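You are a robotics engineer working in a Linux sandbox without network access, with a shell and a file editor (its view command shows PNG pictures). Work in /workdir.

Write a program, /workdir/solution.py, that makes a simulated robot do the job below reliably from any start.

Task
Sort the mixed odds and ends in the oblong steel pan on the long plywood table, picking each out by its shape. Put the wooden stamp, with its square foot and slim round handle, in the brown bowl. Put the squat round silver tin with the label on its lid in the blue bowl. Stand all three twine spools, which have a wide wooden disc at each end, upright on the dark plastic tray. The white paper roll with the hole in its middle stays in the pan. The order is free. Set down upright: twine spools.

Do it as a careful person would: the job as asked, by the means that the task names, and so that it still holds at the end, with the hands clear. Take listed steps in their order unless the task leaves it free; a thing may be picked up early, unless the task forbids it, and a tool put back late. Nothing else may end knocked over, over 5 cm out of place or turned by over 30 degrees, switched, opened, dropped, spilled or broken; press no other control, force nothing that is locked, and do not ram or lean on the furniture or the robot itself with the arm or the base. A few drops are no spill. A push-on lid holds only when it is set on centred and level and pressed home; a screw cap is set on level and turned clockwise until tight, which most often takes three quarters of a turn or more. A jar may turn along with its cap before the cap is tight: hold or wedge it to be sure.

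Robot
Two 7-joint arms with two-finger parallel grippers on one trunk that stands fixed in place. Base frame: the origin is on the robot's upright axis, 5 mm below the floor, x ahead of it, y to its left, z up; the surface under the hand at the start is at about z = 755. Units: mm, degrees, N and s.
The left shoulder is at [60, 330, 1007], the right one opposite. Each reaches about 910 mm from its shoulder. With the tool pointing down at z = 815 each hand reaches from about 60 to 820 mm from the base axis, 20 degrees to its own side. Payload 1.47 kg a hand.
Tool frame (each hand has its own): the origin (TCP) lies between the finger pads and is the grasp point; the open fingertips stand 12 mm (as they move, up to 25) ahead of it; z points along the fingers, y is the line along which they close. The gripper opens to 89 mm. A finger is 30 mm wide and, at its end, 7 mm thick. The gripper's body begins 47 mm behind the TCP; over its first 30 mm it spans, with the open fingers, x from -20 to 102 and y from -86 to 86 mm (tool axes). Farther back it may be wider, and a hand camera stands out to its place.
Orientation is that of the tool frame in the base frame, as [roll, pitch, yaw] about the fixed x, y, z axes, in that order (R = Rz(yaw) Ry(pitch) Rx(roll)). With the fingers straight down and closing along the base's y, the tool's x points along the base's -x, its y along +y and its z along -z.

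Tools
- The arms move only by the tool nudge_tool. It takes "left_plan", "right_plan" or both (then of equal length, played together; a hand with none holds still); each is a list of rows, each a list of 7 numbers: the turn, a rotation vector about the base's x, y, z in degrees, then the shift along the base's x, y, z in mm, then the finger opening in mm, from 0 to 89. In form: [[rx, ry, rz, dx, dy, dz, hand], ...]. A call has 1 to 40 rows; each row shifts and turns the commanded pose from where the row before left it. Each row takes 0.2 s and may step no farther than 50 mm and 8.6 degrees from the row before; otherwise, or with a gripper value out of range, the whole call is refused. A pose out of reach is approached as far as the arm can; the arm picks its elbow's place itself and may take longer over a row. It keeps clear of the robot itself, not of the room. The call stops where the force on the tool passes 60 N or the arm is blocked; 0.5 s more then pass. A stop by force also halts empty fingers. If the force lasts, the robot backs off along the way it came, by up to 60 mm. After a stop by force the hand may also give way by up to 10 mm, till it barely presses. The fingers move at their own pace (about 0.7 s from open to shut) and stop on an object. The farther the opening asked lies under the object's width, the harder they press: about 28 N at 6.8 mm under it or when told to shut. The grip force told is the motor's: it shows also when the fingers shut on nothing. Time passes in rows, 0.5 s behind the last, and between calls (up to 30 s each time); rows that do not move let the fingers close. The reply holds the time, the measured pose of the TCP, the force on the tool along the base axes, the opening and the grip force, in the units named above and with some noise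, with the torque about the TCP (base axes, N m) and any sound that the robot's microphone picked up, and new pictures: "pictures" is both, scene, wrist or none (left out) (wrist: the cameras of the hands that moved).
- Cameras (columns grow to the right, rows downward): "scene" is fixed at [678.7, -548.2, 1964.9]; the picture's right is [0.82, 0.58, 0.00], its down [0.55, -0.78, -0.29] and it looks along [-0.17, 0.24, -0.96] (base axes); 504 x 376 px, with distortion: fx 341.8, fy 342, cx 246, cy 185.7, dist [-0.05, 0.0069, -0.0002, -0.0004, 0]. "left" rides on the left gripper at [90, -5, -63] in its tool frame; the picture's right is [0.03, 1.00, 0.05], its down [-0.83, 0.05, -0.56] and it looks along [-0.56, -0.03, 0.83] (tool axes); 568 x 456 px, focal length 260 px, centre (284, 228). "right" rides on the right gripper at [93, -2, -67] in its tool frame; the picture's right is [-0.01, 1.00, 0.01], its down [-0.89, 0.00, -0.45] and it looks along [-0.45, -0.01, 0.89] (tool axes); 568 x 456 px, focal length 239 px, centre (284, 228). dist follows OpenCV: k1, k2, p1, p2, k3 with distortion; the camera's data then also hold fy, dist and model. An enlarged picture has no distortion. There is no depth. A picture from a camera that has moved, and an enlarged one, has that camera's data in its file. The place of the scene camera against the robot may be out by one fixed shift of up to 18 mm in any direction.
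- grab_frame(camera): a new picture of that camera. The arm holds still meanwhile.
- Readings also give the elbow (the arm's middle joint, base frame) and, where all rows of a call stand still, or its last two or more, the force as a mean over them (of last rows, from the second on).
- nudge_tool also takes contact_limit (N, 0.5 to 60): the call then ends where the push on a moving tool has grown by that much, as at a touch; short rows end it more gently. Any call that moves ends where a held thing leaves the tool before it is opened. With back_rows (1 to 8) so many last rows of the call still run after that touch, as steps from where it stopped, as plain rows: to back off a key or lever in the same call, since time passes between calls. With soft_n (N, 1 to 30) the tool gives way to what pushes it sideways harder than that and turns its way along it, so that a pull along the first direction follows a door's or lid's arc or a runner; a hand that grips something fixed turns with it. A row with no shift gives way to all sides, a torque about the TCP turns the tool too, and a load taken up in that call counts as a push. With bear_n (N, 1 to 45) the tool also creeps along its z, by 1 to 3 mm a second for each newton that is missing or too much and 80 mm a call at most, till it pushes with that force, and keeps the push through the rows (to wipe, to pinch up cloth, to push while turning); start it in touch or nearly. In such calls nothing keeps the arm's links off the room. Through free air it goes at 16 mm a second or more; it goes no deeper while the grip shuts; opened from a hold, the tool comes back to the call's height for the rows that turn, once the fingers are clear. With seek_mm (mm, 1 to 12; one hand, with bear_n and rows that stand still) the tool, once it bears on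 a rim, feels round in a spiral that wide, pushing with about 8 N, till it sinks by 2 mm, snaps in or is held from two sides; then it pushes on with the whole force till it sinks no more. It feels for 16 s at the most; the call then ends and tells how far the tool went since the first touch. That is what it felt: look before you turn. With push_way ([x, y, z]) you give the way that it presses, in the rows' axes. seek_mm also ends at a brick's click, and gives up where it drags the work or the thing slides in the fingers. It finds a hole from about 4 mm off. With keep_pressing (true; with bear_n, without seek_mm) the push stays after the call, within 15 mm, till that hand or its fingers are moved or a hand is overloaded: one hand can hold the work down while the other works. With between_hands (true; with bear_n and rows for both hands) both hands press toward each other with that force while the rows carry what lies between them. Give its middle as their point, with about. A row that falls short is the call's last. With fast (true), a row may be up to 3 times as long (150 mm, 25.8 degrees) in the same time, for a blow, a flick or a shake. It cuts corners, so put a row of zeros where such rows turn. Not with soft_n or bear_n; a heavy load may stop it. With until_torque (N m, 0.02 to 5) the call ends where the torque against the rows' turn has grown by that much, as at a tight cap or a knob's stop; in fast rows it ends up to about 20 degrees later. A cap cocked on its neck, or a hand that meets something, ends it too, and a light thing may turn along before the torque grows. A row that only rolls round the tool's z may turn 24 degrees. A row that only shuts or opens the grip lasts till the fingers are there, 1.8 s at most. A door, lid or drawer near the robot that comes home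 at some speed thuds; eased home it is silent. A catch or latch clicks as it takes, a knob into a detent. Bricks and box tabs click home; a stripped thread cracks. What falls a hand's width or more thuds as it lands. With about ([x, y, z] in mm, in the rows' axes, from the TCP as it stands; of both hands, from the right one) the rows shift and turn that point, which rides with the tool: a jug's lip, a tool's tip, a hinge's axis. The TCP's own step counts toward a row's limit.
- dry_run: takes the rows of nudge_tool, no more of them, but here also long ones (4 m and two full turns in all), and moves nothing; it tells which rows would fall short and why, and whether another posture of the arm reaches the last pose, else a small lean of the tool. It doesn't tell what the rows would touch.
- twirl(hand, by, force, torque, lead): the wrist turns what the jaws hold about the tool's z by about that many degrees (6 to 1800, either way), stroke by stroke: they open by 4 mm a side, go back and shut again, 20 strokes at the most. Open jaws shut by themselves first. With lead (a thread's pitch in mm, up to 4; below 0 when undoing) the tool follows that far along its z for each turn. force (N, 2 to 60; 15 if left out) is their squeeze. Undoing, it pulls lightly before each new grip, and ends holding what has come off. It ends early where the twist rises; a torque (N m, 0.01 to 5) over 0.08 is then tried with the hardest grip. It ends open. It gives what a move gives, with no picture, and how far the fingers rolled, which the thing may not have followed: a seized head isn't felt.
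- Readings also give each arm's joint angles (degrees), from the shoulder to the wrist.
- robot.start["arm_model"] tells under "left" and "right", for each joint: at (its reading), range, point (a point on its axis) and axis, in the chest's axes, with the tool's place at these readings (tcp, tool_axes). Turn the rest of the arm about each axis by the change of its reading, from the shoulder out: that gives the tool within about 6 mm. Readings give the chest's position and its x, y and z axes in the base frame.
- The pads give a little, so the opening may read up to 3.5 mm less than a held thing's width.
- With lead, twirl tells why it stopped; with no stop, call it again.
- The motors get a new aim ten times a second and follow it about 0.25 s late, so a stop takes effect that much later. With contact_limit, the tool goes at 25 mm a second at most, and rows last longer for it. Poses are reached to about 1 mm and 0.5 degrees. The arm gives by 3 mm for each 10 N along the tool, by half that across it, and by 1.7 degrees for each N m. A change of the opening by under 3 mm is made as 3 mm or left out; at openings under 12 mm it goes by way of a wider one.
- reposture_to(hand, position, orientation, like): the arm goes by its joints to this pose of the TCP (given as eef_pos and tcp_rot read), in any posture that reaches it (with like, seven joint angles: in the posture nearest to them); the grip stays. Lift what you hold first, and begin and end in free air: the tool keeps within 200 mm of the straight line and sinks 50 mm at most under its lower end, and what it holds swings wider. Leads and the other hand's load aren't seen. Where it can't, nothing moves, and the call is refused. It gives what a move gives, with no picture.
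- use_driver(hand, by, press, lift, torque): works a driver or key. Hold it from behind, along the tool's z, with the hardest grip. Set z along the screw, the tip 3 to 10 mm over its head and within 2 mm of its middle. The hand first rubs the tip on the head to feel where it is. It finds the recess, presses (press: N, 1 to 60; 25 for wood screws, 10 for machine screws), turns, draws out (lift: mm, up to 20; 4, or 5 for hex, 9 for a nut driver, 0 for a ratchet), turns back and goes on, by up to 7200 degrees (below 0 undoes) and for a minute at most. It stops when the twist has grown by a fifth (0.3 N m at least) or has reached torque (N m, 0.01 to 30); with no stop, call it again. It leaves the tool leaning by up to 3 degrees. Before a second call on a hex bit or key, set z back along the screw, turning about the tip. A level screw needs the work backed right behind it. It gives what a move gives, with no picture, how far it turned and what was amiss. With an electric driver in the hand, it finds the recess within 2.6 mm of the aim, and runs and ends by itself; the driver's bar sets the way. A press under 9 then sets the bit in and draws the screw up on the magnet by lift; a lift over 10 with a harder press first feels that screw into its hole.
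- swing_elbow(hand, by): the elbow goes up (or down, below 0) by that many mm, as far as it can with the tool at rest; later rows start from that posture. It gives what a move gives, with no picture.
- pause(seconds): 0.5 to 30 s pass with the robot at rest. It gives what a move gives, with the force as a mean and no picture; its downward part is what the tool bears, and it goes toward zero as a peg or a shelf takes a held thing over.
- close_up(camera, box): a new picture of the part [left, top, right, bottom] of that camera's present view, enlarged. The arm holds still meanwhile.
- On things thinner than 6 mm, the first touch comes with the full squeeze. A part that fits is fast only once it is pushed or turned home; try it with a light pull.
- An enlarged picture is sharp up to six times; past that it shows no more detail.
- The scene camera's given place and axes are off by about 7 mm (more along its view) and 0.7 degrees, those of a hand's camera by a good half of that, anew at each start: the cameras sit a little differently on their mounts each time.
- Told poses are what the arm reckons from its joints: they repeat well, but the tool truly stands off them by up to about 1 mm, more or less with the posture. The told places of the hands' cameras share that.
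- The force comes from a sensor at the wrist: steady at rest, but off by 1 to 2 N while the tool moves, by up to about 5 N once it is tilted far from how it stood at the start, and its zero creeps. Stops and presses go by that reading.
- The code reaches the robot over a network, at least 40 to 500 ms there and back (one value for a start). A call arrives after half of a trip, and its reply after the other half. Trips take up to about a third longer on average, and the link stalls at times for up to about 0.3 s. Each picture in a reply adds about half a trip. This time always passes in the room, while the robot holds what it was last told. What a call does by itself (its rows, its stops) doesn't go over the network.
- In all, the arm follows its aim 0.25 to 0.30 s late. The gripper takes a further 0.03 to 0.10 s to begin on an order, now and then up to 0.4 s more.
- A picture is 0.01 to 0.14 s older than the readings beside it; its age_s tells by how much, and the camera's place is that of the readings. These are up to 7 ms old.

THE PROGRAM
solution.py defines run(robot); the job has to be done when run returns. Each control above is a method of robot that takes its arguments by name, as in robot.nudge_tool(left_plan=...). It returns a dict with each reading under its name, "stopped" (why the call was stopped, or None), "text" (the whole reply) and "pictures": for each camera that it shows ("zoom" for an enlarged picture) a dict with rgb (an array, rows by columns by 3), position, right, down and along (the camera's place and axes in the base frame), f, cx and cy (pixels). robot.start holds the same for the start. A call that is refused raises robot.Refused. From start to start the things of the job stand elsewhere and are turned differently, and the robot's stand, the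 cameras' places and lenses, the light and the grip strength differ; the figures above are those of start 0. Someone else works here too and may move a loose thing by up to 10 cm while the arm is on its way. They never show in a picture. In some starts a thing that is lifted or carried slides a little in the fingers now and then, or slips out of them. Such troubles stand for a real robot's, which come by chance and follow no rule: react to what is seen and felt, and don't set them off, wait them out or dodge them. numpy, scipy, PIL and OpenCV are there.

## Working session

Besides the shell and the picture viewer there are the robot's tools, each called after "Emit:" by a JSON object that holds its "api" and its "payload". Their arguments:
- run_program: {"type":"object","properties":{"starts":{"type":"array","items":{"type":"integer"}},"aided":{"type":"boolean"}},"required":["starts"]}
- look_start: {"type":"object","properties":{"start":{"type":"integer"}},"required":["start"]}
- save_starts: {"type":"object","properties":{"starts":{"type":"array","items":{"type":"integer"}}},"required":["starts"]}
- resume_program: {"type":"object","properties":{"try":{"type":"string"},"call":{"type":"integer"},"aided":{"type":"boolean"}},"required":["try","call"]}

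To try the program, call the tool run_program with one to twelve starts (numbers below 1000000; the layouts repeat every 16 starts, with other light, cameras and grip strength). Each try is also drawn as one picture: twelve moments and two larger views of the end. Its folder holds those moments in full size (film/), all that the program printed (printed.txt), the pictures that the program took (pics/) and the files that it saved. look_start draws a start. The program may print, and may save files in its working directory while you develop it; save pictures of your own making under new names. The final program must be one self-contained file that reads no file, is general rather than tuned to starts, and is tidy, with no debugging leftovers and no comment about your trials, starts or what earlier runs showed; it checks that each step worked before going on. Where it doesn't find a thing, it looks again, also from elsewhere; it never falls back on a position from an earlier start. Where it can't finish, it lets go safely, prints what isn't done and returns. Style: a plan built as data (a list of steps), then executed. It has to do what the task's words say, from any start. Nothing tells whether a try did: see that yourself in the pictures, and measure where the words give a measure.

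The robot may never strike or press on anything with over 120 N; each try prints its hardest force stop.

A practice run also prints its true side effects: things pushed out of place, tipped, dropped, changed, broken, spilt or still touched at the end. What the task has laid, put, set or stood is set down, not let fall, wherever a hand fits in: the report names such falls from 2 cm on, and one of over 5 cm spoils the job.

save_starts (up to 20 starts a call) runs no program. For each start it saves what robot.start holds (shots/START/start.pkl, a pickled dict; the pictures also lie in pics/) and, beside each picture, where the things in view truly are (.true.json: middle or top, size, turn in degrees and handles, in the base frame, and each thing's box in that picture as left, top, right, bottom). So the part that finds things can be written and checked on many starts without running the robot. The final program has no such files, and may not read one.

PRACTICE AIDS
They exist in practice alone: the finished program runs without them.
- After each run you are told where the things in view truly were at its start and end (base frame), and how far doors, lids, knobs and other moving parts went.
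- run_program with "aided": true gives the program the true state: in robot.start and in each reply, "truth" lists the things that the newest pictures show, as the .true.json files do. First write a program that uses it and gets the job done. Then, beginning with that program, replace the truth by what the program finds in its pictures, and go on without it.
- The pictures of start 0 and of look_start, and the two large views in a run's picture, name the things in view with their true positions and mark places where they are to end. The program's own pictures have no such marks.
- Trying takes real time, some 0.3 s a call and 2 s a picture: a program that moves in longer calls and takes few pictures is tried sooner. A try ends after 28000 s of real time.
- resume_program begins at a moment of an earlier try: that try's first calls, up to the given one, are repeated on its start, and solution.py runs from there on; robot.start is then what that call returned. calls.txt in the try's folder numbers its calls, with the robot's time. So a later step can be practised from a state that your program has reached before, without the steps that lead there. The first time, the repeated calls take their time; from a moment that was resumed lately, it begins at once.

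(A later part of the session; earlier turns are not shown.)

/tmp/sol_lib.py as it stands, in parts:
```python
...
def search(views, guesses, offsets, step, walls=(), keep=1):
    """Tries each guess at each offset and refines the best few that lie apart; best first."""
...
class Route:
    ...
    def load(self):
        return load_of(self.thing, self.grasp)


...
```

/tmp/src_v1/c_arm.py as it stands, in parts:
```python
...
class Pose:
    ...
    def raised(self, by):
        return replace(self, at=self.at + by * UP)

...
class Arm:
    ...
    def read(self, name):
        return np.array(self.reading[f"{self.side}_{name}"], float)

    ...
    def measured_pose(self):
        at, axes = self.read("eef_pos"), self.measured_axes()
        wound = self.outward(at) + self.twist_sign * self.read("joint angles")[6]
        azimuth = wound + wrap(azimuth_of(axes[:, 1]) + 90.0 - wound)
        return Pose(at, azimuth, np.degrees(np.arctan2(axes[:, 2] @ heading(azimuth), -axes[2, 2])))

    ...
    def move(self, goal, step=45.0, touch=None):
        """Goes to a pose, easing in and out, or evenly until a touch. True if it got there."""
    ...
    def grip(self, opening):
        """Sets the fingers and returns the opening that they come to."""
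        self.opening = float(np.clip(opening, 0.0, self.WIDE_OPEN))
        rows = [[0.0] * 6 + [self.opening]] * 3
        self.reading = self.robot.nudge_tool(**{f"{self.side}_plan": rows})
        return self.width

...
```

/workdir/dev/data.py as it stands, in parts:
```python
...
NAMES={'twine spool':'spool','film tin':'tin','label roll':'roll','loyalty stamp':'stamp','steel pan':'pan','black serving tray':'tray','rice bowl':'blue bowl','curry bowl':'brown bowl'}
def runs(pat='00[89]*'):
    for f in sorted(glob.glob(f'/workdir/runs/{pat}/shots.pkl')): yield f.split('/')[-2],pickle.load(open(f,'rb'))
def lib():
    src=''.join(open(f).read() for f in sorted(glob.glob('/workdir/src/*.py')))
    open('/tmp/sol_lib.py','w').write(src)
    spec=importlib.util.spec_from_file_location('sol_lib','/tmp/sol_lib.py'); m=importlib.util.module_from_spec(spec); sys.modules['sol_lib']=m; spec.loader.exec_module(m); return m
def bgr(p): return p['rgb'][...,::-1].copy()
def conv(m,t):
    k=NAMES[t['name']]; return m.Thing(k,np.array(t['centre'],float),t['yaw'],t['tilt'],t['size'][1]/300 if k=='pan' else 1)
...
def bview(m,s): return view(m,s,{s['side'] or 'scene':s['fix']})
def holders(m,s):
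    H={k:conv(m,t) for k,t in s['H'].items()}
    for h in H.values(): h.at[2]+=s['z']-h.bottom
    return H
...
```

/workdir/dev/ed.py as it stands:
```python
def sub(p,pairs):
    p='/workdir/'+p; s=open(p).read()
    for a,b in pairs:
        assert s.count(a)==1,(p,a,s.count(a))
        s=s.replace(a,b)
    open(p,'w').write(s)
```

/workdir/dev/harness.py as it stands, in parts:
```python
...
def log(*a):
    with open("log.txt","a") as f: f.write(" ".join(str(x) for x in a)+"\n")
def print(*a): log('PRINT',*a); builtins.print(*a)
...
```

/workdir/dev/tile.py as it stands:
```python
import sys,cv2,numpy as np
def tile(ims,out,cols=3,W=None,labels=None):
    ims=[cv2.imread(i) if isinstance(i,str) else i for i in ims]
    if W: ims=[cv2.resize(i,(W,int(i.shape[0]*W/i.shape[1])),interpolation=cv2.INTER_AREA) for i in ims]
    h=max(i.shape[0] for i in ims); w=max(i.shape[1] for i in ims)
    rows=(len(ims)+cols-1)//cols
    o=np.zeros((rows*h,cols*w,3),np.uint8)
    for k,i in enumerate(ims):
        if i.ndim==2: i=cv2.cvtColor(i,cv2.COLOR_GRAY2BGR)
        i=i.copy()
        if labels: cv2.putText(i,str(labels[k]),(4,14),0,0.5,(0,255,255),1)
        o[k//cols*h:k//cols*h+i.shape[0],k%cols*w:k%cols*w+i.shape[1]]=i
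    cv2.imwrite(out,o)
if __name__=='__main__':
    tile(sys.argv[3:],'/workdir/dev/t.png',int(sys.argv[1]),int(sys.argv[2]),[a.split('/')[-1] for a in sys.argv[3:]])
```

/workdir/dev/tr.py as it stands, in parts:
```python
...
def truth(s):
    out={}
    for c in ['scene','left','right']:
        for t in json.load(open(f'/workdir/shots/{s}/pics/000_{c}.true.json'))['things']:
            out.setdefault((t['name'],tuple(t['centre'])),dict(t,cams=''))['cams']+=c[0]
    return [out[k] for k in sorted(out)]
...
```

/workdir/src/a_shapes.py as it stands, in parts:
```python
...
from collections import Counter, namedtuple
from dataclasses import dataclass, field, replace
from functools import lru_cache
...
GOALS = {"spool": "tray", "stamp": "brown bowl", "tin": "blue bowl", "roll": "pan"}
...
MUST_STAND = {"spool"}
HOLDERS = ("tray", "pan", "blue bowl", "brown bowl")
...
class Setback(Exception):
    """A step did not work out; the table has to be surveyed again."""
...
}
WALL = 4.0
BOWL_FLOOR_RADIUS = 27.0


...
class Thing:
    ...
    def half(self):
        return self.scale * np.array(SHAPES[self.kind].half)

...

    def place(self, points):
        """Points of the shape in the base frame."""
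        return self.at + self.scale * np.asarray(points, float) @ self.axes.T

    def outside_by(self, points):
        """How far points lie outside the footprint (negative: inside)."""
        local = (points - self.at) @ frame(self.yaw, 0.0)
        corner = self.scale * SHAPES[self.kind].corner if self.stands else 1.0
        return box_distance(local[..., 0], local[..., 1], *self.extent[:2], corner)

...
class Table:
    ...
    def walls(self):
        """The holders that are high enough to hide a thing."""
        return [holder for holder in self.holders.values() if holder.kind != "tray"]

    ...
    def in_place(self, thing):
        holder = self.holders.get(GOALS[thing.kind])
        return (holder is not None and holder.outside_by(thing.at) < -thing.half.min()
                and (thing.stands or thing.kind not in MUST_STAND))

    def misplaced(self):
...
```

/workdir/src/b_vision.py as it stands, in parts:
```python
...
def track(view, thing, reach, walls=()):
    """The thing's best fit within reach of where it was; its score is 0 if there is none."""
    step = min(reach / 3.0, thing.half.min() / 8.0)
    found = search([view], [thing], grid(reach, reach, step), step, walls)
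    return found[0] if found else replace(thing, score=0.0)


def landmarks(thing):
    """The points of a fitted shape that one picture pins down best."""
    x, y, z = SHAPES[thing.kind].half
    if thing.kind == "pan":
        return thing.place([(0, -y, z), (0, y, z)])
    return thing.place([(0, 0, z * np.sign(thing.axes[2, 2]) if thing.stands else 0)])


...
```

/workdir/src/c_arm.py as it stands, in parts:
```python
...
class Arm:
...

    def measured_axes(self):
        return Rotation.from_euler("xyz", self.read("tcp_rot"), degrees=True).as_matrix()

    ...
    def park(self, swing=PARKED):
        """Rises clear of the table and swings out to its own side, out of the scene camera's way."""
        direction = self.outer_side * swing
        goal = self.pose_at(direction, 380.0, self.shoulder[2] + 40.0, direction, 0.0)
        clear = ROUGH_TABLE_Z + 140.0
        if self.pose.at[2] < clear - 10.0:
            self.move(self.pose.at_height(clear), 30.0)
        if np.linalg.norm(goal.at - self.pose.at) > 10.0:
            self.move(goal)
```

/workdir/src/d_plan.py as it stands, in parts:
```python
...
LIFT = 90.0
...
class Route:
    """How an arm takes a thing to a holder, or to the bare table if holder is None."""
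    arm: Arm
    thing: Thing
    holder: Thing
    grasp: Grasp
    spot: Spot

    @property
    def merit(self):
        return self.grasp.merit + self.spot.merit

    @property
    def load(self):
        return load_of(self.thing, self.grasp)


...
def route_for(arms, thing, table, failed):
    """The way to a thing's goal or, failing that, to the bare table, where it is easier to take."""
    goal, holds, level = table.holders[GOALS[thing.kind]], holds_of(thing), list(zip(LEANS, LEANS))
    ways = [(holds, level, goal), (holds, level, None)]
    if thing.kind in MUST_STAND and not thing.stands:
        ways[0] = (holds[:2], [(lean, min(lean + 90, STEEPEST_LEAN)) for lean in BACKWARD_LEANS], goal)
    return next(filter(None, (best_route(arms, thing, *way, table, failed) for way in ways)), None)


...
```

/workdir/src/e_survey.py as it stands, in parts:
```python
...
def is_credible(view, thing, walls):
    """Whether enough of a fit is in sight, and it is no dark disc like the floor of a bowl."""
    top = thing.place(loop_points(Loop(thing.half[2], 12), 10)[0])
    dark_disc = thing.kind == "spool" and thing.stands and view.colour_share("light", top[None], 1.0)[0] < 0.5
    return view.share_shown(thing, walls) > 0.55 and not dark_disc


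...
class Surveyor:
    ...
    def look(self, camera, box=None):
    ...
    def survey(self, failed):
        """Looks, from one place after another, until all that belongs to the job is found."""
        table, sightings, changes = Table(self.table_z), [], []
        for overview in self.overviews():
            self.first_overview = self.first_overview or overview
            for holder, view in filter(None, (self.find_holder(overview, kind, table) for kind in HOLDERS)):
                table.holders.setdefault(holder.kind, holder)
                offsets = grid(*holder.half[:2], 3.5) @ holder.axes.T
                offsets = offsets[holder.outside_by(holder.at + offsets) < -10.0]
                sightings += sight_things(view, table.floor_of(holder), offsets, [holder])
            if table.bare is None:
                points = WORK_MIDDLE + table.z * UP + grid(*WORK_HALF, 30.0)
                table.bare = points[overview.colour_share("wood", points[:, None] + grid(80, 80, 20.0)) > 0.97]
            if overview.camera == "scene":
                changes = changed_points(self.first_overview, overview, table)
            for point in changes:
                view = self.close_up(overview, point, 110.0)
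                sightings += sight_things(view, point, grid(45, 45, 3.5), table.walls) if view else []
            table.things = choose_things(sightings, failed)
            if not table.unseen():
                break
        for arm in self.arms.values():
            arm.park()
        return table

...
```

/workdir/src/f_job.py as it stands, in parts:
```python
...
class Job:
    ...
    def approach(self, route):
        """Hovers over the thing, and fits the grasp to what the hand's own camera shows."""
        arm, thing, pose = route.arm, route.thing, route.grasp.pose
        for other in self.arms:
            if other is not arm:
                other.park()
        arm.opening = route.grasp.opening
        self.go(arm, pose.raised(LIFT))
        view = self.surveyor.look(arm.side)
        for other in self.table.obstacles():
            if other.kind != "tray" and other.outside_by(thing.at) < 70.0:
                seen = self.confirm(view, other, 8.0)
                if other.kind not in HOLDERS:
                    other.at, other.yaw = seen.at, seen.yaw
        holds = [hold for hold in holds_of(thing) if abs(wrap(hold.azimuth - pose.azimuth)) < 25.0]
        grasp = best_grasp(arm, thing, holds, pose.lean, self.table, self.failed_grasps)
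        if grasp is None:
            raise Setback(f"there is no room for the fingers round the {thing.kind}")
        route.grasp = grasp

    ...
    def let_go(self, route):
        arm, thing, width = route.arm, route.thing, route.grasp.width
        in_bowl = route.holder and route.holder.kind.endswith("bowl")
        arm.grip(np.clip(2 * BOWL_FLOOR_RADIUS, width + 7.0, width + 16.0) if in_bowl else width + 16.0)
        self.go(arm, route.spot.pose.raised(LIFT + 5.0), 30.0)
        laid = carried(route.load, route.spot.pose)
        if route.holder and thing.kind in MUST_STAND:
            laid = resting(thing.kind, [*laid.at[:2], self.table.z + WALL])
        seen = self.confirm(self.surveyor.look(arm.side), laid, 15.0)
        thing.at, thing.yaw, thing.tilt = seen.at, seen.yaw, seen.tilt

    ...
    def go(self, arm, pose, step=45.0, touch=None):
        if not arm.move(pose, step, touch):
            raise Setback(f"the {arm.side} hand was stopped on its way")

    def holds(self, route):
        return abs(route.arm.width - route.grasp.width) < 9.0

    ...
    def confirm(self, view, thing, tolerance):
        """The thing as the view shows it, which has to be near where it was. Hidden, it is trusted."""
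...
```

```bash
cd /workdir && ls runs | grep 015 && grep -vE "conf (approach|reach_in)|spot True" runs/015_start13/log.txt | sed -E 's/SURVEY.*brown [0-9.]+ e[-0-9,]+/SURVEY/; s/the force on the tool changed by as much.*lies on[a-z ]*/TOUCH/' | cut -c1-260 | tail -n +14 | head -60
```

```text
015_start1
015_start13
015_start4
015_start9
 FAULT spool table lean 62
PRINT Starting afresh: injected
SURVEY | roll 0.86 | spool 0.76 e-1,0,-1 | stamp 0.71 e-1,-1,-1 | spool 0.68 e-0,-0,0 y144/54.0 t90/90 | tin 0.65 e0,-1,-0 | spool 0.63 e0,0,1 y49/-41.0 t90/90 [] cpu 14 pics 44
 ROUTE spool left lean -16 62 tw -2 open 62 merit 9.2 tray
    took w 43.5
    set dz 1.7 w 43.5
    conf let_go spool 0.87 e-0,0,0 d3.0
 ROUTE tin left lean 0 0 tw -44 open 68 merit 9.9 blue bowl
    took w 49.0
 FAULT tin pan lean 62
PRINT Starting afresh: injected
SURVEY | roll 1.10 e-0,0,-1 | spool 1.09 e0,-0,-1 | stamp 1.02 e-1,-1,-1 | spool 1.01 e-0,-0,0 y144/54.0 t90/90 | spool 1.01 e1,-0,0 ['tin'] cpu 57 pics 84
 ROUTE stamp left lean 0 0 tw -1 open 43 merit 10.0 brown bowl
    took w 25.5
 FAULT stamp table lean 62
PRINT Starting afresh: injected
SURVEY | roll 1.10 e-0,0,-1 | spool 1.07 e0,0,-1 | spool 1.03 e1,-0,0 | spool 1.00 e-0,0,0 y144/54.0 t90/90 | stamp 0.94 e-0,-2,2 y206/116.0 t94/94 | tin 0.64 e0,1,-1 y166/-103.0 t90/90 [] cpu 56 pics 120
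 ROUTE spool right lean -16 62 tw 98 open 50 merit 1.7 tray
    took w 43.9
    set dz 0.9 w 43.9
    conf let_go spool 0.89 e-1,-1,0 d4.0
 ROUTE spool left lean 8 8 tw 0 open 62 merit 9.6 tray
    took w 42.8
    STOP carry spool None ['left hand out of reach, approached as far as the arm can: row 10 (row 10: joint 1 at its end (1 is at the shoulder); short by 24.0 mm and 2.0 degrees)']
    STOP carry spool stopped in row 25 (left hand): TOUCH[]
PRINT Starting afresh: the hand was stopped while it carried the spool
SURVEY | roll 1.11 e0,0,-1 | spool 1.07 e0,-1,0 | spool 1.04 e0,-0,0 | spool 1.03 e-1,-0,-1 | stamp 0.94 e-0,-2,2 y206/116.0 t94/94 | tin 0.61 e0,1,-1 y166/-103.0 t90/90 [] cpu 67 pics 167
 ROUTE spool left lean 8 8 tw 18 open 62 merit 9.4 tray
    took w 43.9
    STOP carry spool None ['left hand out of reach, approached as far as the arm can: row 10 (row 10: joint 1, 6 at its end (1 is at the shoulder); short by 27.0 mm and 1.0 degre']
    STOP carry spool stopped in row 26 (left hand): TOUCH[]
PRINT Starting afresh: the hand was stopped while it carried the spool
SURVEY | roll 1.11 e0,0,-1 | spool 1.06 e0,-1,0 | spool 1.03 e0,-0,0 | spool 1.03 e-0,0,-1 | stamp 0.94 e-0,-2,2 y206/116.0 t94/94 | tin 0.61 e0,1,-1 y166/-103.0 t90/90 [] cpu 66 pics 208
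 ROUTE tin left lean 0 0 tw 89 open 53 merit 9.5 blue bowl
    took w 34.7
    STOP carry tin None ['left hand out of reach, approached as far as the arm can: row 13 (row 13: joint 1, 6 at its end (1 is at the shoulder); short by 9.0 mm and 3.0 degree']
    STOP carry tin stopped in row 24 (left hand): TOUCH[]
PRINT Starting afresh: the hand was stopped while it carried the tin
SURVEY | roll 1.12 e0,0,-1 | spool 1.07 e0,-1,0 | spool 1.03 e0,-0,0 | spool 0.98 e0,-0,-1 | stamp 0.94 e-0,-2,2 y206/116.0 t94/94 | tin 0.56 e1,5,-1 y165/-103.0 t90/90 [] cpu 54 pics 244
    STOP approach stamp None ['left hand out of reach, approached as far as the arm can: row 10 (row 10: joint 6, 7 at its end (1 is at the shoulder); short by 24.0 mm and 3.0 degre']
PRINT Starting afresh: the left hand was stopped on its way
SURVEY | roll 1.11 e0,0,-1 | spool 1.07 e0,-1,0 | spool 1.03 e0,-0,0 | spool 0.98 e-0,0,-1 | stamp 0.90 e-0,-2,2 y206/116.0 t94/94 | tin 0.56 e-0,-0,-1 y346/-103.0 t90/90 [] cpu 52 pics 276
 ROUTE stamp left lean 0 0 tw 65 open 76 merit 9.7 brown bowl
    took w 59.2
    set dz 9.6 w 59.2
PRINT Starting afresh: the stamp is not where it was expected
SURVEY | spool 1.07 e0,-1,0 | roll 1.06 e0,1,-1 | spool 1.03 e0,-0,0 | spool 0.91 e-1,0,-1 | stamp 0.89 e1,-0,-6 ['tin'] cpu 72 pics 335
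PRINT Starting afresh: the spool is not where it was expected
SURVEY | roll 1.11 e0,0,-1 | spool 1.06 e0,-1,0 | spool 1.03 e0,-0,0 | stamp 1.00 e-2,-0,-6 | spool 0.87 e-1,-0,-1 ['tin'] cpu 79 pics 387
    STOP approach spool None ['left hand out of reach, approached as far as the arm can: row 22 (row 22: joint 6, 7 at its end (1 is at the shoulder); short by 28.0 mm and 8.0 degre']
PRINT Starting afresh: the left hand was stopped on its way
SURVEY | roll 1.09 e0,0,-1 | spool 1.07 e0,-1,0 | spool 1.03 e0,-0,0 | stamp 1.01 e-2,-0,-6 | spool 0.80 e-0,-0,-1 ['tin'] cpu 78 pics 438
    STOP approach spool None ['left hand out of reach, approached as far as the arm can: row 22 (row 22: joint 6, 7 at its end (1 is at the shoulder); short by 28.0 mm and 8.0 degre']
PRINT Starting afresh: the left hand was stopped on its way
SURVEY | roll 1.10 e0,0,-1 | spool 1.06 e0,-1,0 | spool 1.03 e0,-0,0 | stamp 1.00 e-2,-0,-6 | spool 0.78 e-1,-0,-1 ['tin'] cpu 81 pics 489
    STOP approach spool None ['left hand out of reach, approached as far as the arm can: row 29 (row 29: joint 1, 6 at its end (1 is at the shoulder); short by 4.0 mm and 0.0 degree']
PRINT Starting afresh: the left hand was stopped on its way
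SURVEY | roll 1.12 e1,0,-1 | spool 1.06 e0,-1,0 | spool 1.03 e0,-0,0 | stamp 1.00 e-2,-0,-6 | spool 0.85 e-0,-1,-1 ['tin'] cpu 95 pics 540
    STOP approach spool None ['left hand out of reach, approached as far as the arm can: row 22 (row 22: joint 6, 7 at its end (1 is at the shoulder); short by 28.0 mm and 8.0 degre']
PRINT Starting afresh: the left hand was stopped on its way
```

```bash
cd /workdir/dev && python3 - <<'EOF'
from data import *
n,S=next(runs('015_start13'))
I=[i for i,s in enumerate(S) if s['tag'].endswith('stamp') and i>270][-4:]
tile([bgr(S[i]['pic']) for i in I],'t.png',4,460,[f"{i} {S[i]['tag']}" for i in I])
for i in I: r=S[i]['reading']; print(i,r['left_eef_pos'],r['left_grip_width'],r['left_grip_force'],r['left_force'])
st=pickle.load(open('/workdir/shots/13/start.pkl','rb')); print(st['arm_model']['left']['range'],st['arm_model']['right']['range']); print(st['left_joint angles'],st['right_joint angles'])
prev=None
for i,s in enumerate(S):
    r=s['reading']
    if s['side'] is None and s['pic']['f']<420 and r['left_joint angles']!=prev and r['left_eef_pos'][0]>100: prev=r['left_joint angles']; print(i,np.round(prev).astype(int),np.round(r['left_elbow']).astype(int),np.round(r['right_joint angles']).astype(int),np.round(r['right_elbow']).astype(int))
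EOF
```

```text
279 [408.6, 579.0, 870.5] 59.2 27.3 [0.8, -0.2, -0.1]
280 [453.3, 610.4, 842.8] 59.2 27.8 [0.8, 0.0, -0.3]
281 [452.2, 610.7, 875.1] 65.6 0.1 [0.9, 0.1, -1.2]
335 [177.0, 691.4, 1047.0] 65.6 0.0 [0.5, 0.0, -0.3]
[[-175.0, 175.0], [-116.0, 118.0], [-175.0, 175.0], [-3.0, 181.0], [-175.0, 175.0], [-95.0, 178.0], [-175.0, 175.0]] [[-175.0, 175.0], [-116.0, 118.0], [-175.0, 175.0], [-3.0, 181.0], [-175.0, 175.0], [-95.0, 178.0], [-175.0, 175.0]]
[58.4, -34.9, -47.0, 127.8, -25.3, 78.8, -157.7] [29.7, 0.3, 4.2, 107.3, 0.0, 72.4, -146.1]
0 [-22 -27 -40 123 -18  79  16] [ -43  325 1286] [-35 -23 -31 123 -12  78  10] [ -14 -310 1295]
14 [-17 -29 -44 123 -20  80  19] [ -57  333 1281] [-57 -20 -13 123  -4  76   4] [  22 -293 1300]
21 [-16 -29 -44 122 -20  80  19] [ -57  333 1281] [-57 -20 -13 123  -4  76   4] [  22 -293 1300]
29 [ -6 -35 -51 122 -27  83  24] [ -86  356 1265] [-57 -20 -13 123  -5  76   4] [  22 -293 1300]
37 [  36   40 -127  121   31   85  -28] [ 216  268 1253] [-57 -20 -13 123  -5  76   4] [  22 -293 1300]
53 [  50  -42  -83   95  139  -91 -139] [ -22  509 1230] [-56 -20 -13 123  -5  76   4] [  21 -293 1300]
87 [  50  -43  -82   95  138  -92 -138] [ -23  512 1228] [-47 -21 -21 123  -8  76   7] [   6 -299 1298]
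129 [  50  -42  -83   95  139  -91 -140] [ -21  509 1230] [-59 -20 -11 123  -4  76   3] [  26 -293 1300]
170 [  51  -45  -81   95  136  -93 -137] [ -26  518 1221] [-50 -20 -18 123  -6  76   6] [  11 -298 1299]
211 [  50  -43  -82   95  137  -92 -138] [ -25  513 1225] [-41 -22 -26 123 -10  77   9] [  -4 -305 1296]
244 [  50  -42  -83   95  138  -91 -139] [ -23  510 1229] [-37 -23 -30 123 -11  77  10] [ -12 -309 1295]
282 [  49  -40  -84   95  140  -90 -141] [ -21  505 1234] [-32 -24 -33 123 -13  78  12] [ -21 -312 1293]
336 [  50  -35  -90   94  145  -87 -146] [  -8  491 1248] [-25 -26 -38 123 -16  78  14] [ -35 -321 1289]
387 [  50  -44  -82   95  137  -92 -138] [ -25  514 1225] [-18 -28 -44 122 -20  80  18] [ -51 -333 1283]
438 [  50  -44  -81   95  137  -92 -138] [ -26  515 1224] [-11 -32 -48 122 -23  81  21] [ -70 -344 1274]
489 [  50  -43  -81   95  137  -92 -138] [ -26  513 1226] [ -5 -36 -51 122 -27  83  25] [ -87 -358 1264]
540 [  50  -44  -81   96  137  -92 -138] [ -27  514 1225] [  0 -39 -53 121 -31  86  29] [-102 -372 1253]
```

View /workdir/dev/t.png

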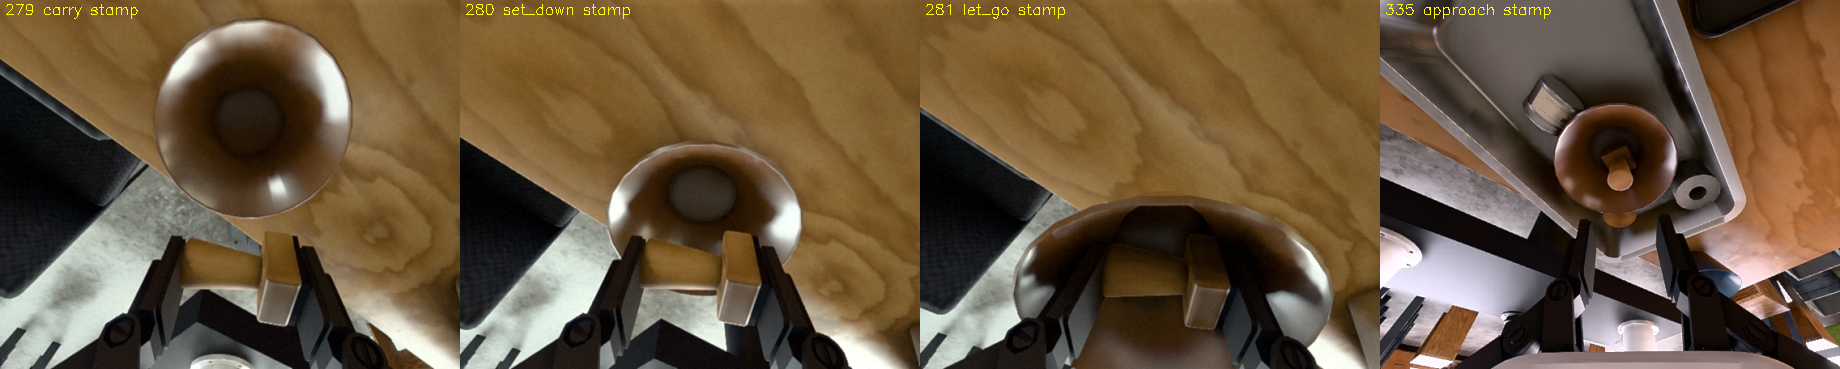

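```bash
cd /workdir && cat > dev/fl.py <<'EOF'
import sys,re,glob
for f in sorted(glob.glob(sys.argv[1]+'/log.txt')):
    print('\n==',f.split('/')[-2],end='')
    for l in open(f):
        l=l.strip()
        if l.startswith('SURVEY'):
            P=l[7:].split(' [')[0].split(' | '); bad=[p for p in P if ' t' in p[4:] or any(abs(int(x))>5 for x in (re.search(r' e(\S+)',p) or [0,'0'])[1].split(',')[:2])]; print('\nS',*bad,l[l.index('['):].split(' cpu')[0].replace('[]',''),'#'+l.split()[-1],end='')
        elif l.startswith('ROUTE'): print(' |',re.sub(r' merit',' m',l[6:]).replace('lean ','L').replace('open ','o'),end='')
        elif l.startswith('STOP'): x=re.search(r'joint [\d, ]+at',l); print(' STOP',l.split()[1],x.group()[:-3] if x else 'touch' if 'force' in l else l[20:120],end='')
        elif l.startswith('FAULT'): print(' F',*l.split()[2:],end='')
        elif l.startswith('set dz'): print(' dz',l.split()[2],end='')
        elif l.startswith('spot False'): print(' spotF',end='')
        elif l.startswith('PRINT') and 'injected' not in l and 'stopped' not in l: print(' !',l[6:].replace('Starting afresh: ','')[:40],end='')
EOF
python3 dev/fl.py 'runs/015_start[149]'
```

```text
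== 015_start1
S tray 0.92 e11,3,5 blue  0.95 e14,6,6 brown 0.79 e9,5,6 spool 0.80 e10,4,5 spool 0.75 e10,6,5 spool 0.71 e11,6,5 stamp 0.69 e11,6,5 tin 0.66 e12,4,6  #5
S  #19 | spool right L16 16 tw -40 o56 m 8.0 tray F pan lean 72
S spool 0.55 e0,-0,1 y22/-68.0 t90/90  #28 STOP approach joint 6, 7
S spool 0.71 e3,1,1 y23/-68.0 t90/90  #47 STOP approach joint 6, 7
S spool 0.70 e2,1,1 y22/-68.0 t90/90  #67 | spool right L16 16 tw -3 o62 m 9.2 tray F tray lean 72
S spool 0.97 e-1,-0,1 y169/-101.0 t90/90 spool 0.68 e2,1,1 y22/-68.0 t90/90  #91 | tin left L8 8 tw 66 o68 m 8.9 blue bowl F pan lean 70
S spool 0.96 e-1,-0,1 y169/-101.0 t90/90 spool 0.80 e-1,-2,1 y21/-68.0 t90/90 tin 0.62 e0,-1,-0 y162/72.0 t90/90  #131 | stamp right L0 0 tw 17 o43 m 10.0 brown bowl F table lean 62
S spool 0.96 e-1,-0,1 y169/-101.0 t90/90 stamp 0.84 e-0,-0,3 y182/-178.0 t94/94 spool 0.75 e1,-2,1 y22/-68.0 t90/90 tin 0.65 e1,-2,-0 y161/72.0 t90/90  #181 | spool right L16 16 tw -20 o62 m 9.2 tray dz 0.6 | stamp right L0 0 tw 7 o50 m 10.0 brown bowl dz 8.1 | tin left L0 0 tw -76 o47 m 7.6 blue bowl dz 0.2 | spool right L-16 62 tw -16 o62 m 4.9 tray dz -0.1 | spool right L16 16 tw -20 o62 m 9.2 None dz -0.2
S spool 0.65 e1,1,1 y-8/-97.0 t90/90 tin 0.57 e0,-1,-0 y83/173.0 t90/90 stamp 0.57 e1,2,1 y187/-173.0 t94/90  #229 | spool right L-16 62 tw -1 o62 m 9.2 tray dz 0.5
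S stamp 0.57 e1,2,1 y187/-173.0 t94/90 tin 0.57 e0,-1,-0 y83/173.0 t90/90  #244 ! Done: all things are seen in their place
== 015_start4
S tray 0.92 e3,-10,0 brown 0.84 e-1,-14,-0 spool 0.79 e-2,-9,0 spool 0.72 e-3,-8,0 stamp 0.71 e-3,-8,0 tin 0.63 e-2,-6,-0  #5
S  #20 | spool left L8 8 tw -12 o62 m 8.8 tray F tray lean 70
S spool 0.68 e4,1,-6 y0/-62.0 t0/160  #31 | spool left L16 16 tw -9 o61 m 9.2 tray F table lean 72
S spool 0.82 e4,1,-6 y0/-62.0 t0/160 spool 0.78 e-4,-3,1 y6/-84.0 t90/90  #65 | spool left L-16 62 tw -8 o58 m 7.1 tray ! the spool is not where it was expected
S spool 0.67 e4,1,-6 y0/-62.0 t0/160 spool 0.62 e-2,-0,1 y6/-84.0 t90/90  #77 | spool left L-16 62 tw -9 o56 m 5.1 tray STOP carry joint 7 STOP carry touch
S spool 0.83 e4,1,-6 y0/-62.0 t0/160 spool 0.75 e-5,-1,1 y6/-84.0 t90/90  #111 | spool left L16 16 tw 3 o62 m 9.2 tray STOP carry e ['left hand out of reach, approached as far as the arm can: row 8 (row 8: the arm is stretched; sh STOP carry touch
S spool 0.68 e4,1,-6 y0/-62.0 t0/160 spool 0.57 e-2,0,1 y6/-84.0 t90/90  #132 | stamp right L8 8 tw -6 o43 m 9.6 brown bowl F table lean 70
S spool 0.67 e4,1,-6 y0/-62.0 t0/160 stamp 0.59 e3,2,3 y180/91.0 t94/94 spool 0.56 e-2,0,1 y6/-84.0 t90/90  #153 | spool left L16 16 tw -27 o62 m 9.1 tray STOP carry e ['left hand out of reach, approached as far as the arm can: row 8 (row 8: the arm is stretched; sh STOP carry touch
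S stamp 0.82 e-0,-2,3 y181/91.0 t94/94 spool 0.81 e4,1,-6 y0/-62.0 t0/160 spool 0.65 e-4,4,1 y8/-84.0 t90/90  #211 | stamp right L8 8 tw 87 o76 m 9.1 brown bowl dz 8.3 STOP approach joint 6, 7
S spool 0.83 e4,1,-6 y0/-62.0 t0/160 spool 0.64 e-4,4,1 y9/-84.0 t90/90 ['stamp'] #267 STOP approach joint 6, 7
S spool 0.83 e4,1,-6 y0/-62.0 t0/160 spool 0.75 e-2,-0,1 y6/-84.0 t90/90 ['stamp'] #319 | spool left L-16 62 tw -8 o62 m 3.1 tray dz -0.4 | tin left L0 0 tw 125 o68 m 8.2 blue bowl F pan lean 62
S spool 0.82 e4,1,-6 y0/-62.0 t0/160 tin 0.74 e-2,-3,0 y157/-116.0 t90/90 ['stamp'] #380 | tin left L0 0 tw -4 o68 m 9.7 blue bowl dz -0.1 | spool left L16 16 tw 21 o62 m 9.2 tray dz 0.1
S spool 0.83 e4,1,-6 y0/-62.0 t0/160 tin 0.66 e-2,0,-1 y29/-60.0 t90/90 ['stamp'] #443 ! Not done: a stamp was not found
== 015_start9
S tray 0.92 e8,10,0 blue  0.95 e9,10,0 brown 0.77 e6,6,0 spool 0.86 e9,8,0 spool 0.85 e8,8,0 spool 0.84 e7,7,0 stamp 0.76 e8,7,0 tin 0.68 e8,7,0  #5
S  #21 | spool left L0 0 tw -17 o56 m 7.5 tray F table lean 62
S spool 0.67 e-2,-0,1 y109/-161.0 t90/90  #33 | spool left L-16 62 tw 73 o62 m 8.8 tray dz 0.8 | tin right L8 8 tw 23 o62 m 8.3 blue bowl F table lean 70
S tin 0.60 e2,1,1 y255/164.0 t90/90  #51 | tin right L0 0 tw -33 o53 m 9.9 blue bowl dz 5.9 | spool left L0 0 tw 13 o62 m 10.0 tray F tray lean 62
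S spool 0.97 e0,0,1 y165/-105.0 t90/90 tin 0.66 e-287,487,-4 y192/-176.0 t90/90  #93 ! the tin is not where it was expected
S spool 0.98 e-0,0,1 y165/-105.0 t90/90 tin 0.59 e-287,489,-4 y190/-176.0 t90/90  #127 ! the tin is not where it was expected
S spool 0.99 e0,-0,1 y165/-105.0 t90/90 tin 0.57 e-289,490,-4 y184/-176.0 t90/90  #162 | stamp left L0 0 tw 8 o37 m 8.9 brown bowl F table lean 62 STOP fault joint 2, 7 STOP fault joint 2, 7 STOP fault joint 2, 7
S spool 0.96 e-0,-0,1 y165/-105.0 t90/90 tin 0.54 e-288,489,-4 y188/-176.0 t90/90  #198 | stamp left L0 0 tw -0 o43 m 10.0 brown bowl dz 0.6 | spool left L0 0 tw 18 o62 m 10.0 tray STOP carry joint 6, 7 STOP carry touch
S spool 0.97 e0,0,1 y165/-105.0 t90/90 tin 0.59 e-266,509,-4 y101/-176.0 t90/90  #240 | tin right L0 0 tw -42 o54 m 9.7 blue bowl ! the tin is not where it was expected
S spool 0.98 e0,0,1 y165/-105.0 t90/90 tin 0.70 e-1,2,-0 y271/-176.0 t90/90  #283 STOP approach joint 6, 7
S spool 0.97 e0,0,1 y165/-105.0 t90/90 tin 0.75 e1,0,-0 y275/-176.0 t90/90  #324 STOP approach joint 6, 7
S spool 0.97 e-0,0,1 y165/-105.0 t90/90 tin 0.75 e1,0,-0 y274/-176.0 t90/90  #365 STOP approach joint 6, 7
S spool 0.97 e-2,-0,1 y165/-105.0 t90/90 tin 0.77 e1,0,-0 y275/-176.0 t90/90  #405 STOP approach joint 6
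S spool 0.94 e-2,-0,1 y-15/-105.0 t90/90 tin 0.74 e1,0,-0 y274/-176.0 t90/90  #446 STOP approach joint 6, 7
S spool 0.91 e0,0,1 y165/-105.0 t90/90 tin 0.70 e-1,1,-0 y270/-176.0 t90/90  #487 | spool left L0 0 tw -102 o61 m 9.4 tray STOP carry joint 6 STOP carry touch
S spool 0.90 e-2,-0,1 y165/-105.0 t90/90 tin 0.75 e1,1,-0 y275/-176.0 t90/90  #531 STOP approach joint 6
S spool 0.90 e0,0,1 y165/-105.0 t90/90 tin 0.77 e1,0,-0 y275/-176.0 t90/90  #572 ! Not done: a spool is not where it belong
```

```bash
cd /workdir && sed -n 40,62p runs/015_start1/calls.txt | cut -c1-110; cd dev; python3 - <<'EOF'
from data import *
for n,S in runs('015_start1'):
  for i in range(19,30):
    r=S[i]['reading']; print(i,S[i]['tag'],r['time_s'],np.round(r['right_joint angles']).astype(int),r['right_eef_pos'],r['right_tcp_rot'])
import collections
J=collections.defaultdict(list)
for n,S in runs('013*'):
    for s in S:
        for d in('left','right'): J[d].append(s['reading'][d+'_joint angles'])
for n,S in runs('011_start10[045689]'):
    for s in S:
        for d in('left','right'): J[d].append(s['reading'][d+'_joint angles'])
for d in J: print(d,np.min(J[d],0),np.max(J[d],0))
A=np.array([[pickle.load(open(f'/workdir/shots/{s}/start.pkl','rb'))[d+'_joint angles'] for d in('left','right')] for s in list(range(20))+list(range(100,112))]); print(A.min(0),A.max(0))
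EOF
```

```text
40 144.3 s nudge_tool
41 144.6 s grab_frame
42 146.7 s nudge_tool
43 148.5 s nudge_tool
44 154.1 s nudge_tool
45 158.6 s nudge_tool
46 160.4 s nudge_tool
47 162.3 s nudge_tool
48 170.7 s nudge_tool
49 171.0 s close_up
50 172.1 s close_up
51 176.7 s close_up
52 181.4 s close_up
53 183.9 s close_up
54 185.6 s close_up
55 203.4 s nudge_tool
56 209.1 s nudge_tool
57 209.4 s close_up
58 210.4 s close_up
59 214.8 s close_up
60 219.8 s close_up
61 221.8 s close_up
62 223.4 s close_up
19 approach spool 137.1 [ 32  18  12 111 -22  41  59] [498.8, 43.3, 886.8] [-180.0, -15.7, -0.2]
20 reach_in spool 141.4 [ 33  24  10 113 -27  34  63] [499.1, 43.6, 831.3] [-180.0, -16.0, 0.0]
21 reach_in spool 144.3 [ 35  28   8 114 -29  30  66] [499.2, 43.6, 796.5] [-180.0, -16.0, 0.0]
22 survey 170.7 [ -14   32  -88   94 -148  -86  148] [177.6, -691.0, 1046.2] [180.0, -0.2, -71.9]
23 survey 170.7 [ -14   32  -88   94 -148  -86  148] [177.6, -691.0, 1046.2] [180.0, -0.2, -71.9]
24 survey 170.7 [ -14   32  -88   94 -148  -86  148] [177.6, -691.0, 1046.2] [180.0, -0.2, -71.9]
25 survey 170.7 [ -14   32  -88   94 -148  -86  148] [177.6, -691.0, 1046.2] [180.0, -0.2, -71.9]
26 survey 170.7 [ -14   32  -88   94 -148  -86  148] [177.6, -691.0, 1046.2] [180.0, -0.2, -71.9]
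27 survey 170.7 [ -14   32  -88   94 -148  -86  148] [177.6, -691.0, 1046.2] [180.0, -0.2, -71.9]
28 survey 209.1 [ -17   26  -79   92 -154  -84  154] [177.7, -691.8, 1046.7] [-179.8, 0.5, -71.8]
29 survey 209.1 [ -17   26  -79   92 -154  -84  154] [177.7, -691.8, 1046.7] [-179.8, 0.5, -71.8]
left [-90.2 -46.4 -73.3  47.3 -41.9  -2.8 -93.2] [ 77.3  64.1  75.5 158.9  49.   90.  123.6]
right [-68.4 -35.6 -51.   52.9 -32.8  11.8 -88. ] [ 70.1  60.3  50.  159.5  25.8  83.6  90.2]
[[ -69.3  -47.7  -65.1   79.2  -34.5   73.4 -165.7]
 [ -77.5  -48.6  -63.3   81.9  -32.4   72.4 -150.2]] [[ 96.8  20.2  58.5 129.7  24.7  98.5 161.3]
 [ 97.2   8.4  45.  124.8  19.5  98.1 148. ]]
```

```bash
cd /workdir && cat > solution.py <<'EOF'
import numpy as np
def run(robot):
    r=robot.start; print(r['right_joint angles'])
    for pos,rot,like in [(r['right_eef_pos'],r['right_tcp_rot'],[-72,-19,0,123,0,76,0]),
                         ([177,-691,1046],[180,0,-72],[-30,-23,-35,123,-14,78,10])]:
        try:
            o=robot.reposture_to(hand='right',position=list(pos),orientation=list(rot),like=like); print(o['stopped'],o['time_s'],o['right_joint angles'],o['right_eef_pos'],o['right_tcp_rot'],o['text'][:200])
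        except robot.Refused as e: print('refused',e)
EOF
```

```text
(no output)
```

Emit:
{"api": "resume_program", "payload": {"try": "015_start1", "call": 48}}

```text
start 1: the program ran to its end; ended at 179 s after 2 calls; force stops 0; side effects: twine spool tipped; twine spool was dropped, not set down; twine spool was let fall 5 cm into its place; picture: runs/016_start1/film.png
truly, at the start (base frame, mm): loyalty stamp middle [493.0, -68.0, 783.0], turned 36.0 degrees; curry bowl middle [429.0, -339.0, 778.0], turned 48.0 degrees; film tin middle [574.0, 33.0, 771.0], turned 147.0 degrees; rice bowl middle [586.0, 264.0, 778.0], turned -123.0 degrees; twine spool middle [499.0, 44.0, 776.0], turned -75.0 degrees; black serving tray middle [840.0, -115.0, 758.0], turned 16.0 degrees; twine spool middle [538.0, -147.0, 776.0], turned 92.0 degrees; twine spool middle [474.0, -131.0, 776.0], turned -91.0 degrees; steel pan middle [523.0, -60.0, 783.0], turned -11.0 degrees; label roll middle [558.0, -67.0, 774.0], turned -11.0 degrees
truly, at the end (base frame, mm): loyalty stamp middle [493.0, -68.0, 783.0], turned 36.0 degrees; curry bowl middle [429.0, -339.0, 778.0], turned 48.0 degrees; film tin middle [574.0, 33.0, 771.0], turned 147.0 degrees; rice bowl middle [586.0, 264.0, 778.0], turned -123.0 degrees; twine spool middle [481.0, -3.0, 775.0], turned -68.0 degrees; black serving tray middle [840.0, -115.0, 758.0], turned 16.0 degrees; twine spool middle [538.0, -147.0, 776.0], turned 92.0 degrees; twine spool middle [474.0, -131.0, 776.0], turned -91.0 degrees
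[-13.5, 32.1, -87.8, 93.8, -147.7, -85.5, 148.3]
None 176.7 [-69.9, -19.6, -1.6, 123.7, -0.8, 75.7, 0.8] [177.6, -690.4, 1046.1] [179.8, -0.2, -72.1] time_s: 176.7
left_eef_pos: [177.2, 691.0, 1046.8]
left_tcp_rot: [179.7, 0.0, 72.0]
left_force: [-0.2, -0.1, -0.4]
left_torque: [0.02, -0.02, 0.0]
left_grip_width: 88.8
left_grip_force: 0.0
left_joint
None 178.6 [-31.2, -24.3, -33.7, 123.2, -13.6, 77.5, 12.7] [176.7, -690.9, 1046.0] [180.0, -0.2, -72.2] time_s: 178.6
left_eef_pos: [177.2, 691.0, 1046.8]
left_tcp_rot: [179.7, 0.0, 72.0]
left_force: [-0.2, -0.3, -0.4]
left_torque: [0.04, -0.03, 0.0]
left_grip_width: 88.8
left_grip_force: 0.1
left_joint
```

```bash
cd /workdir/dev && grep -c "reposture" ../src/c_arm.py; python3 - <<'EOF'
from ed import sub
sub('src/c_arm.py',[
('''    def measured_axes(self):''','''    @property
    def wrist_is_awkward(self):
        """Whether the wrist has flipped over, or is so straight that it soon may."""
        roll, bend = self.read("joint angles")[4:6]
        return abs(roll) > 60.0 or bend < 15.0

    def measured_axes(self):'''),
('''            self.move(goal)
''','''            self.move(goal)
        relaxed = [-swing, -19.0, 0.0, 123.0, 0.0, 76.0, 0.0]
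        if np.abs(self.read("joint angles") - relaxed).max() > 70.0:
            self.reposture(goal, relaxed)

    def reposture(self, pose, angles):
        """Takes up the posture nearest to some joint angles, if the way there is free."""
        orientation = Rotation.from_matrix(pose.axes).as_euler("xyz", degrees=True)
        with suppress(self.robot.Refused):
            self.reading = self.robot.reposture_to(hand=self.side, position=pose.at.tolist(),
                                                   orientation=orientation.tolist(), like=angles)
            self.pose, self.axes = self.measured_pose(), self.measured_axes()
''')])
sub('src/a_shapes.py',[
('from dataclasses import','from contextlib import suppress\nfrom dataclasses import'),
('''        return (holder is not None and holder.outside_by(thing.at) < -thing.half.min()
                and (thing.stands or thing.kind not in MUST_STAND))
''','''        if holder is None:
            return False
        room = -holder.outside_by(thing.at) - thing.half.min()
        return thing.stands and room > TRAY_RIM if thing.kind in MUST_STAND else room > 0
'''),
('''WALL = 4.0
''','''WALL = 4.0
TRAY_RIM = 10.0
''')])
sub('src/e_survey.py',[
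('''    """Whether enough of a fit is in sight, and it is no dark disc like the floor of a bowl."""''','''    """Whether enough of a fit is in sight, and it is neither a wall's sheen nor a bowl's dark floor."""
    in_wall = any(abs(holder.outside_by(thing.at)) < thing.half.min() for holder in walls)'''),
('> 0.55 and not dark_disc','> 0.55 and not in_wall and not dark_disc'),
('''offsets, [holder])''','''offsets, holder.walls)'''),
])
sub('src/a_shapes.py',[
('''    def place(self, points):''','''    @property
    def walls(self):
        """Itself, if it is a holder that is high enough to hide a thing."""
        return [self] if self.kind in HOLDERS and self.kind != "tray" else []

    def place(self, points):'''),
('''        """The holders that are high enough to hide a thing."""
        return [holder for holder in self.holders.values() if holder.kind != "tray"]''','''        return [wall for holder in self.holders.values() for wall in holder.walls]''')])
sub('src/d_plan.py',[
('''    ways = [(holds, level, goal), (holds, level, None)]
''','''    # Fingers that hold a lying stamp by its ends are too far apart to go into a bowl.
    ways = [(holds[:2] if thing.kind == "stamp" and not thing.stands else holds, level, goal),
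            (holds, level, None)]
''')])
sub('src/f_job.py',[
('''            if other is not arm:''','''            if other is not arm or arm.wrist_is_awkward:'''),
('''        arm, thing, width = route.arm, route.thing, route.grasp.width
        in_bowl = route.holder and route.holder.kind.endswith("bowl")
        arm.grip(np.clip(2 * BOWL_FLOOR_RADIUS, width + 7.0, width + 16.0) if in_bowl else width + 16.0)
        self.go(arm, route.spot.pose.raised(LIFT + 5.0), 30.0)
''','''        """Opens the fingers and rises. If a bowl comes up with them, lets go again a little higher."""
        arm, thing, width = route.arm, route.thing, max(route.grasp.width, route.arm.width)
        in_bowl = route.holder and route.holder.kind.endswith("bowl")
        for _ in range(3):
            low = arm.pose
            arm.grip(np.clip(2 * BOWL_FLOOR_RADIUS, width + 5.0, width + 16.0) if in_bowl else width + 16.0)
            self.go(arm, route.spot.pose.raised(LIFT + 5.0), 30.0)
            view = self.surveyor.look(arm.side)
            if not (in_bowl and has_risen(view, route.holder, arm.pose.at - low.at)):
                break
            arm.move(low, 5.0, touch=4.0)
            arm.grip(0.0)
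            self.go(arm, low.raised(8.0))
        else:
            raise Setback(f"the fingers do not come free of the {route.holder.kind}")
'''),
('''self.confirm(self.surveyor.look(arm.side), laid, 15.0)''','''self.confirm(view, laid, 15.0)'''),
])
sub('src/b_vision.py',[
('''def landmarks(''','''def has_risen(view, holder, rise):
    """Whether a holder is seen to have come along with the hand."""
    risen = track(view, replace(holder, at=holder.at + rise), 6.0)
    return risen.score > max(track(view, holder, 15.0).score, 0.2)


def landmarks(''')])
EOF
cat > t_risen.py <<'EOF'
from data import *
from tr import truth
from dataclasses import replace
m=lib(); R=[]
for pat in ('013*','014*','015*'):
  for n,S in runs(pat):
    st=int(n.split('start')[1]); H={NAMES[t['name']]:conv(m,t) for t in truth(st)}
    for i,s in enumerate(S):
        if s['tag'] in('let_go tin','let_go stamp'):
            v=bview(m,s); h=H[m.GOALS[s['tag'][7:]]]; R.append((st,s['tag'][7:9],round(float(m.track(v,h,15).score),2),round(float(m.track(v,replace(h,at=h.at+[0,0,86 if i==281 else 94]),6).score),2)))
print(R)
EOF
python3 t_risen.py
```

```text
0
[(102, 'st', 0.7, 0.0), (102, 'ti', 0.93, 0.0), (103, 'ti', 0.87, 0.0), (103, 'st', 0.71, 0.0), (107, 'ti', 0.85, 0.0), (107, 'st', 0.72, 0.18), (111, 'ti', 0.82, 0.0), (111, 'st', 0.65, 0.0), (0, 'st', 0.73, 0.0), (6, 'st', 0.72, 0.34), (1, 'st', 0.78, 0.17), (1, 'ti', 0.92, 0.0), (13, 'st', 0.0, 0.73), (4, 'st', 0.83, 0.21), (4, 'ti', 0.92, 0.0), (9, 'ti', 0.88, 0.0), (9, 'st', 0.67, 0.0)]
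```

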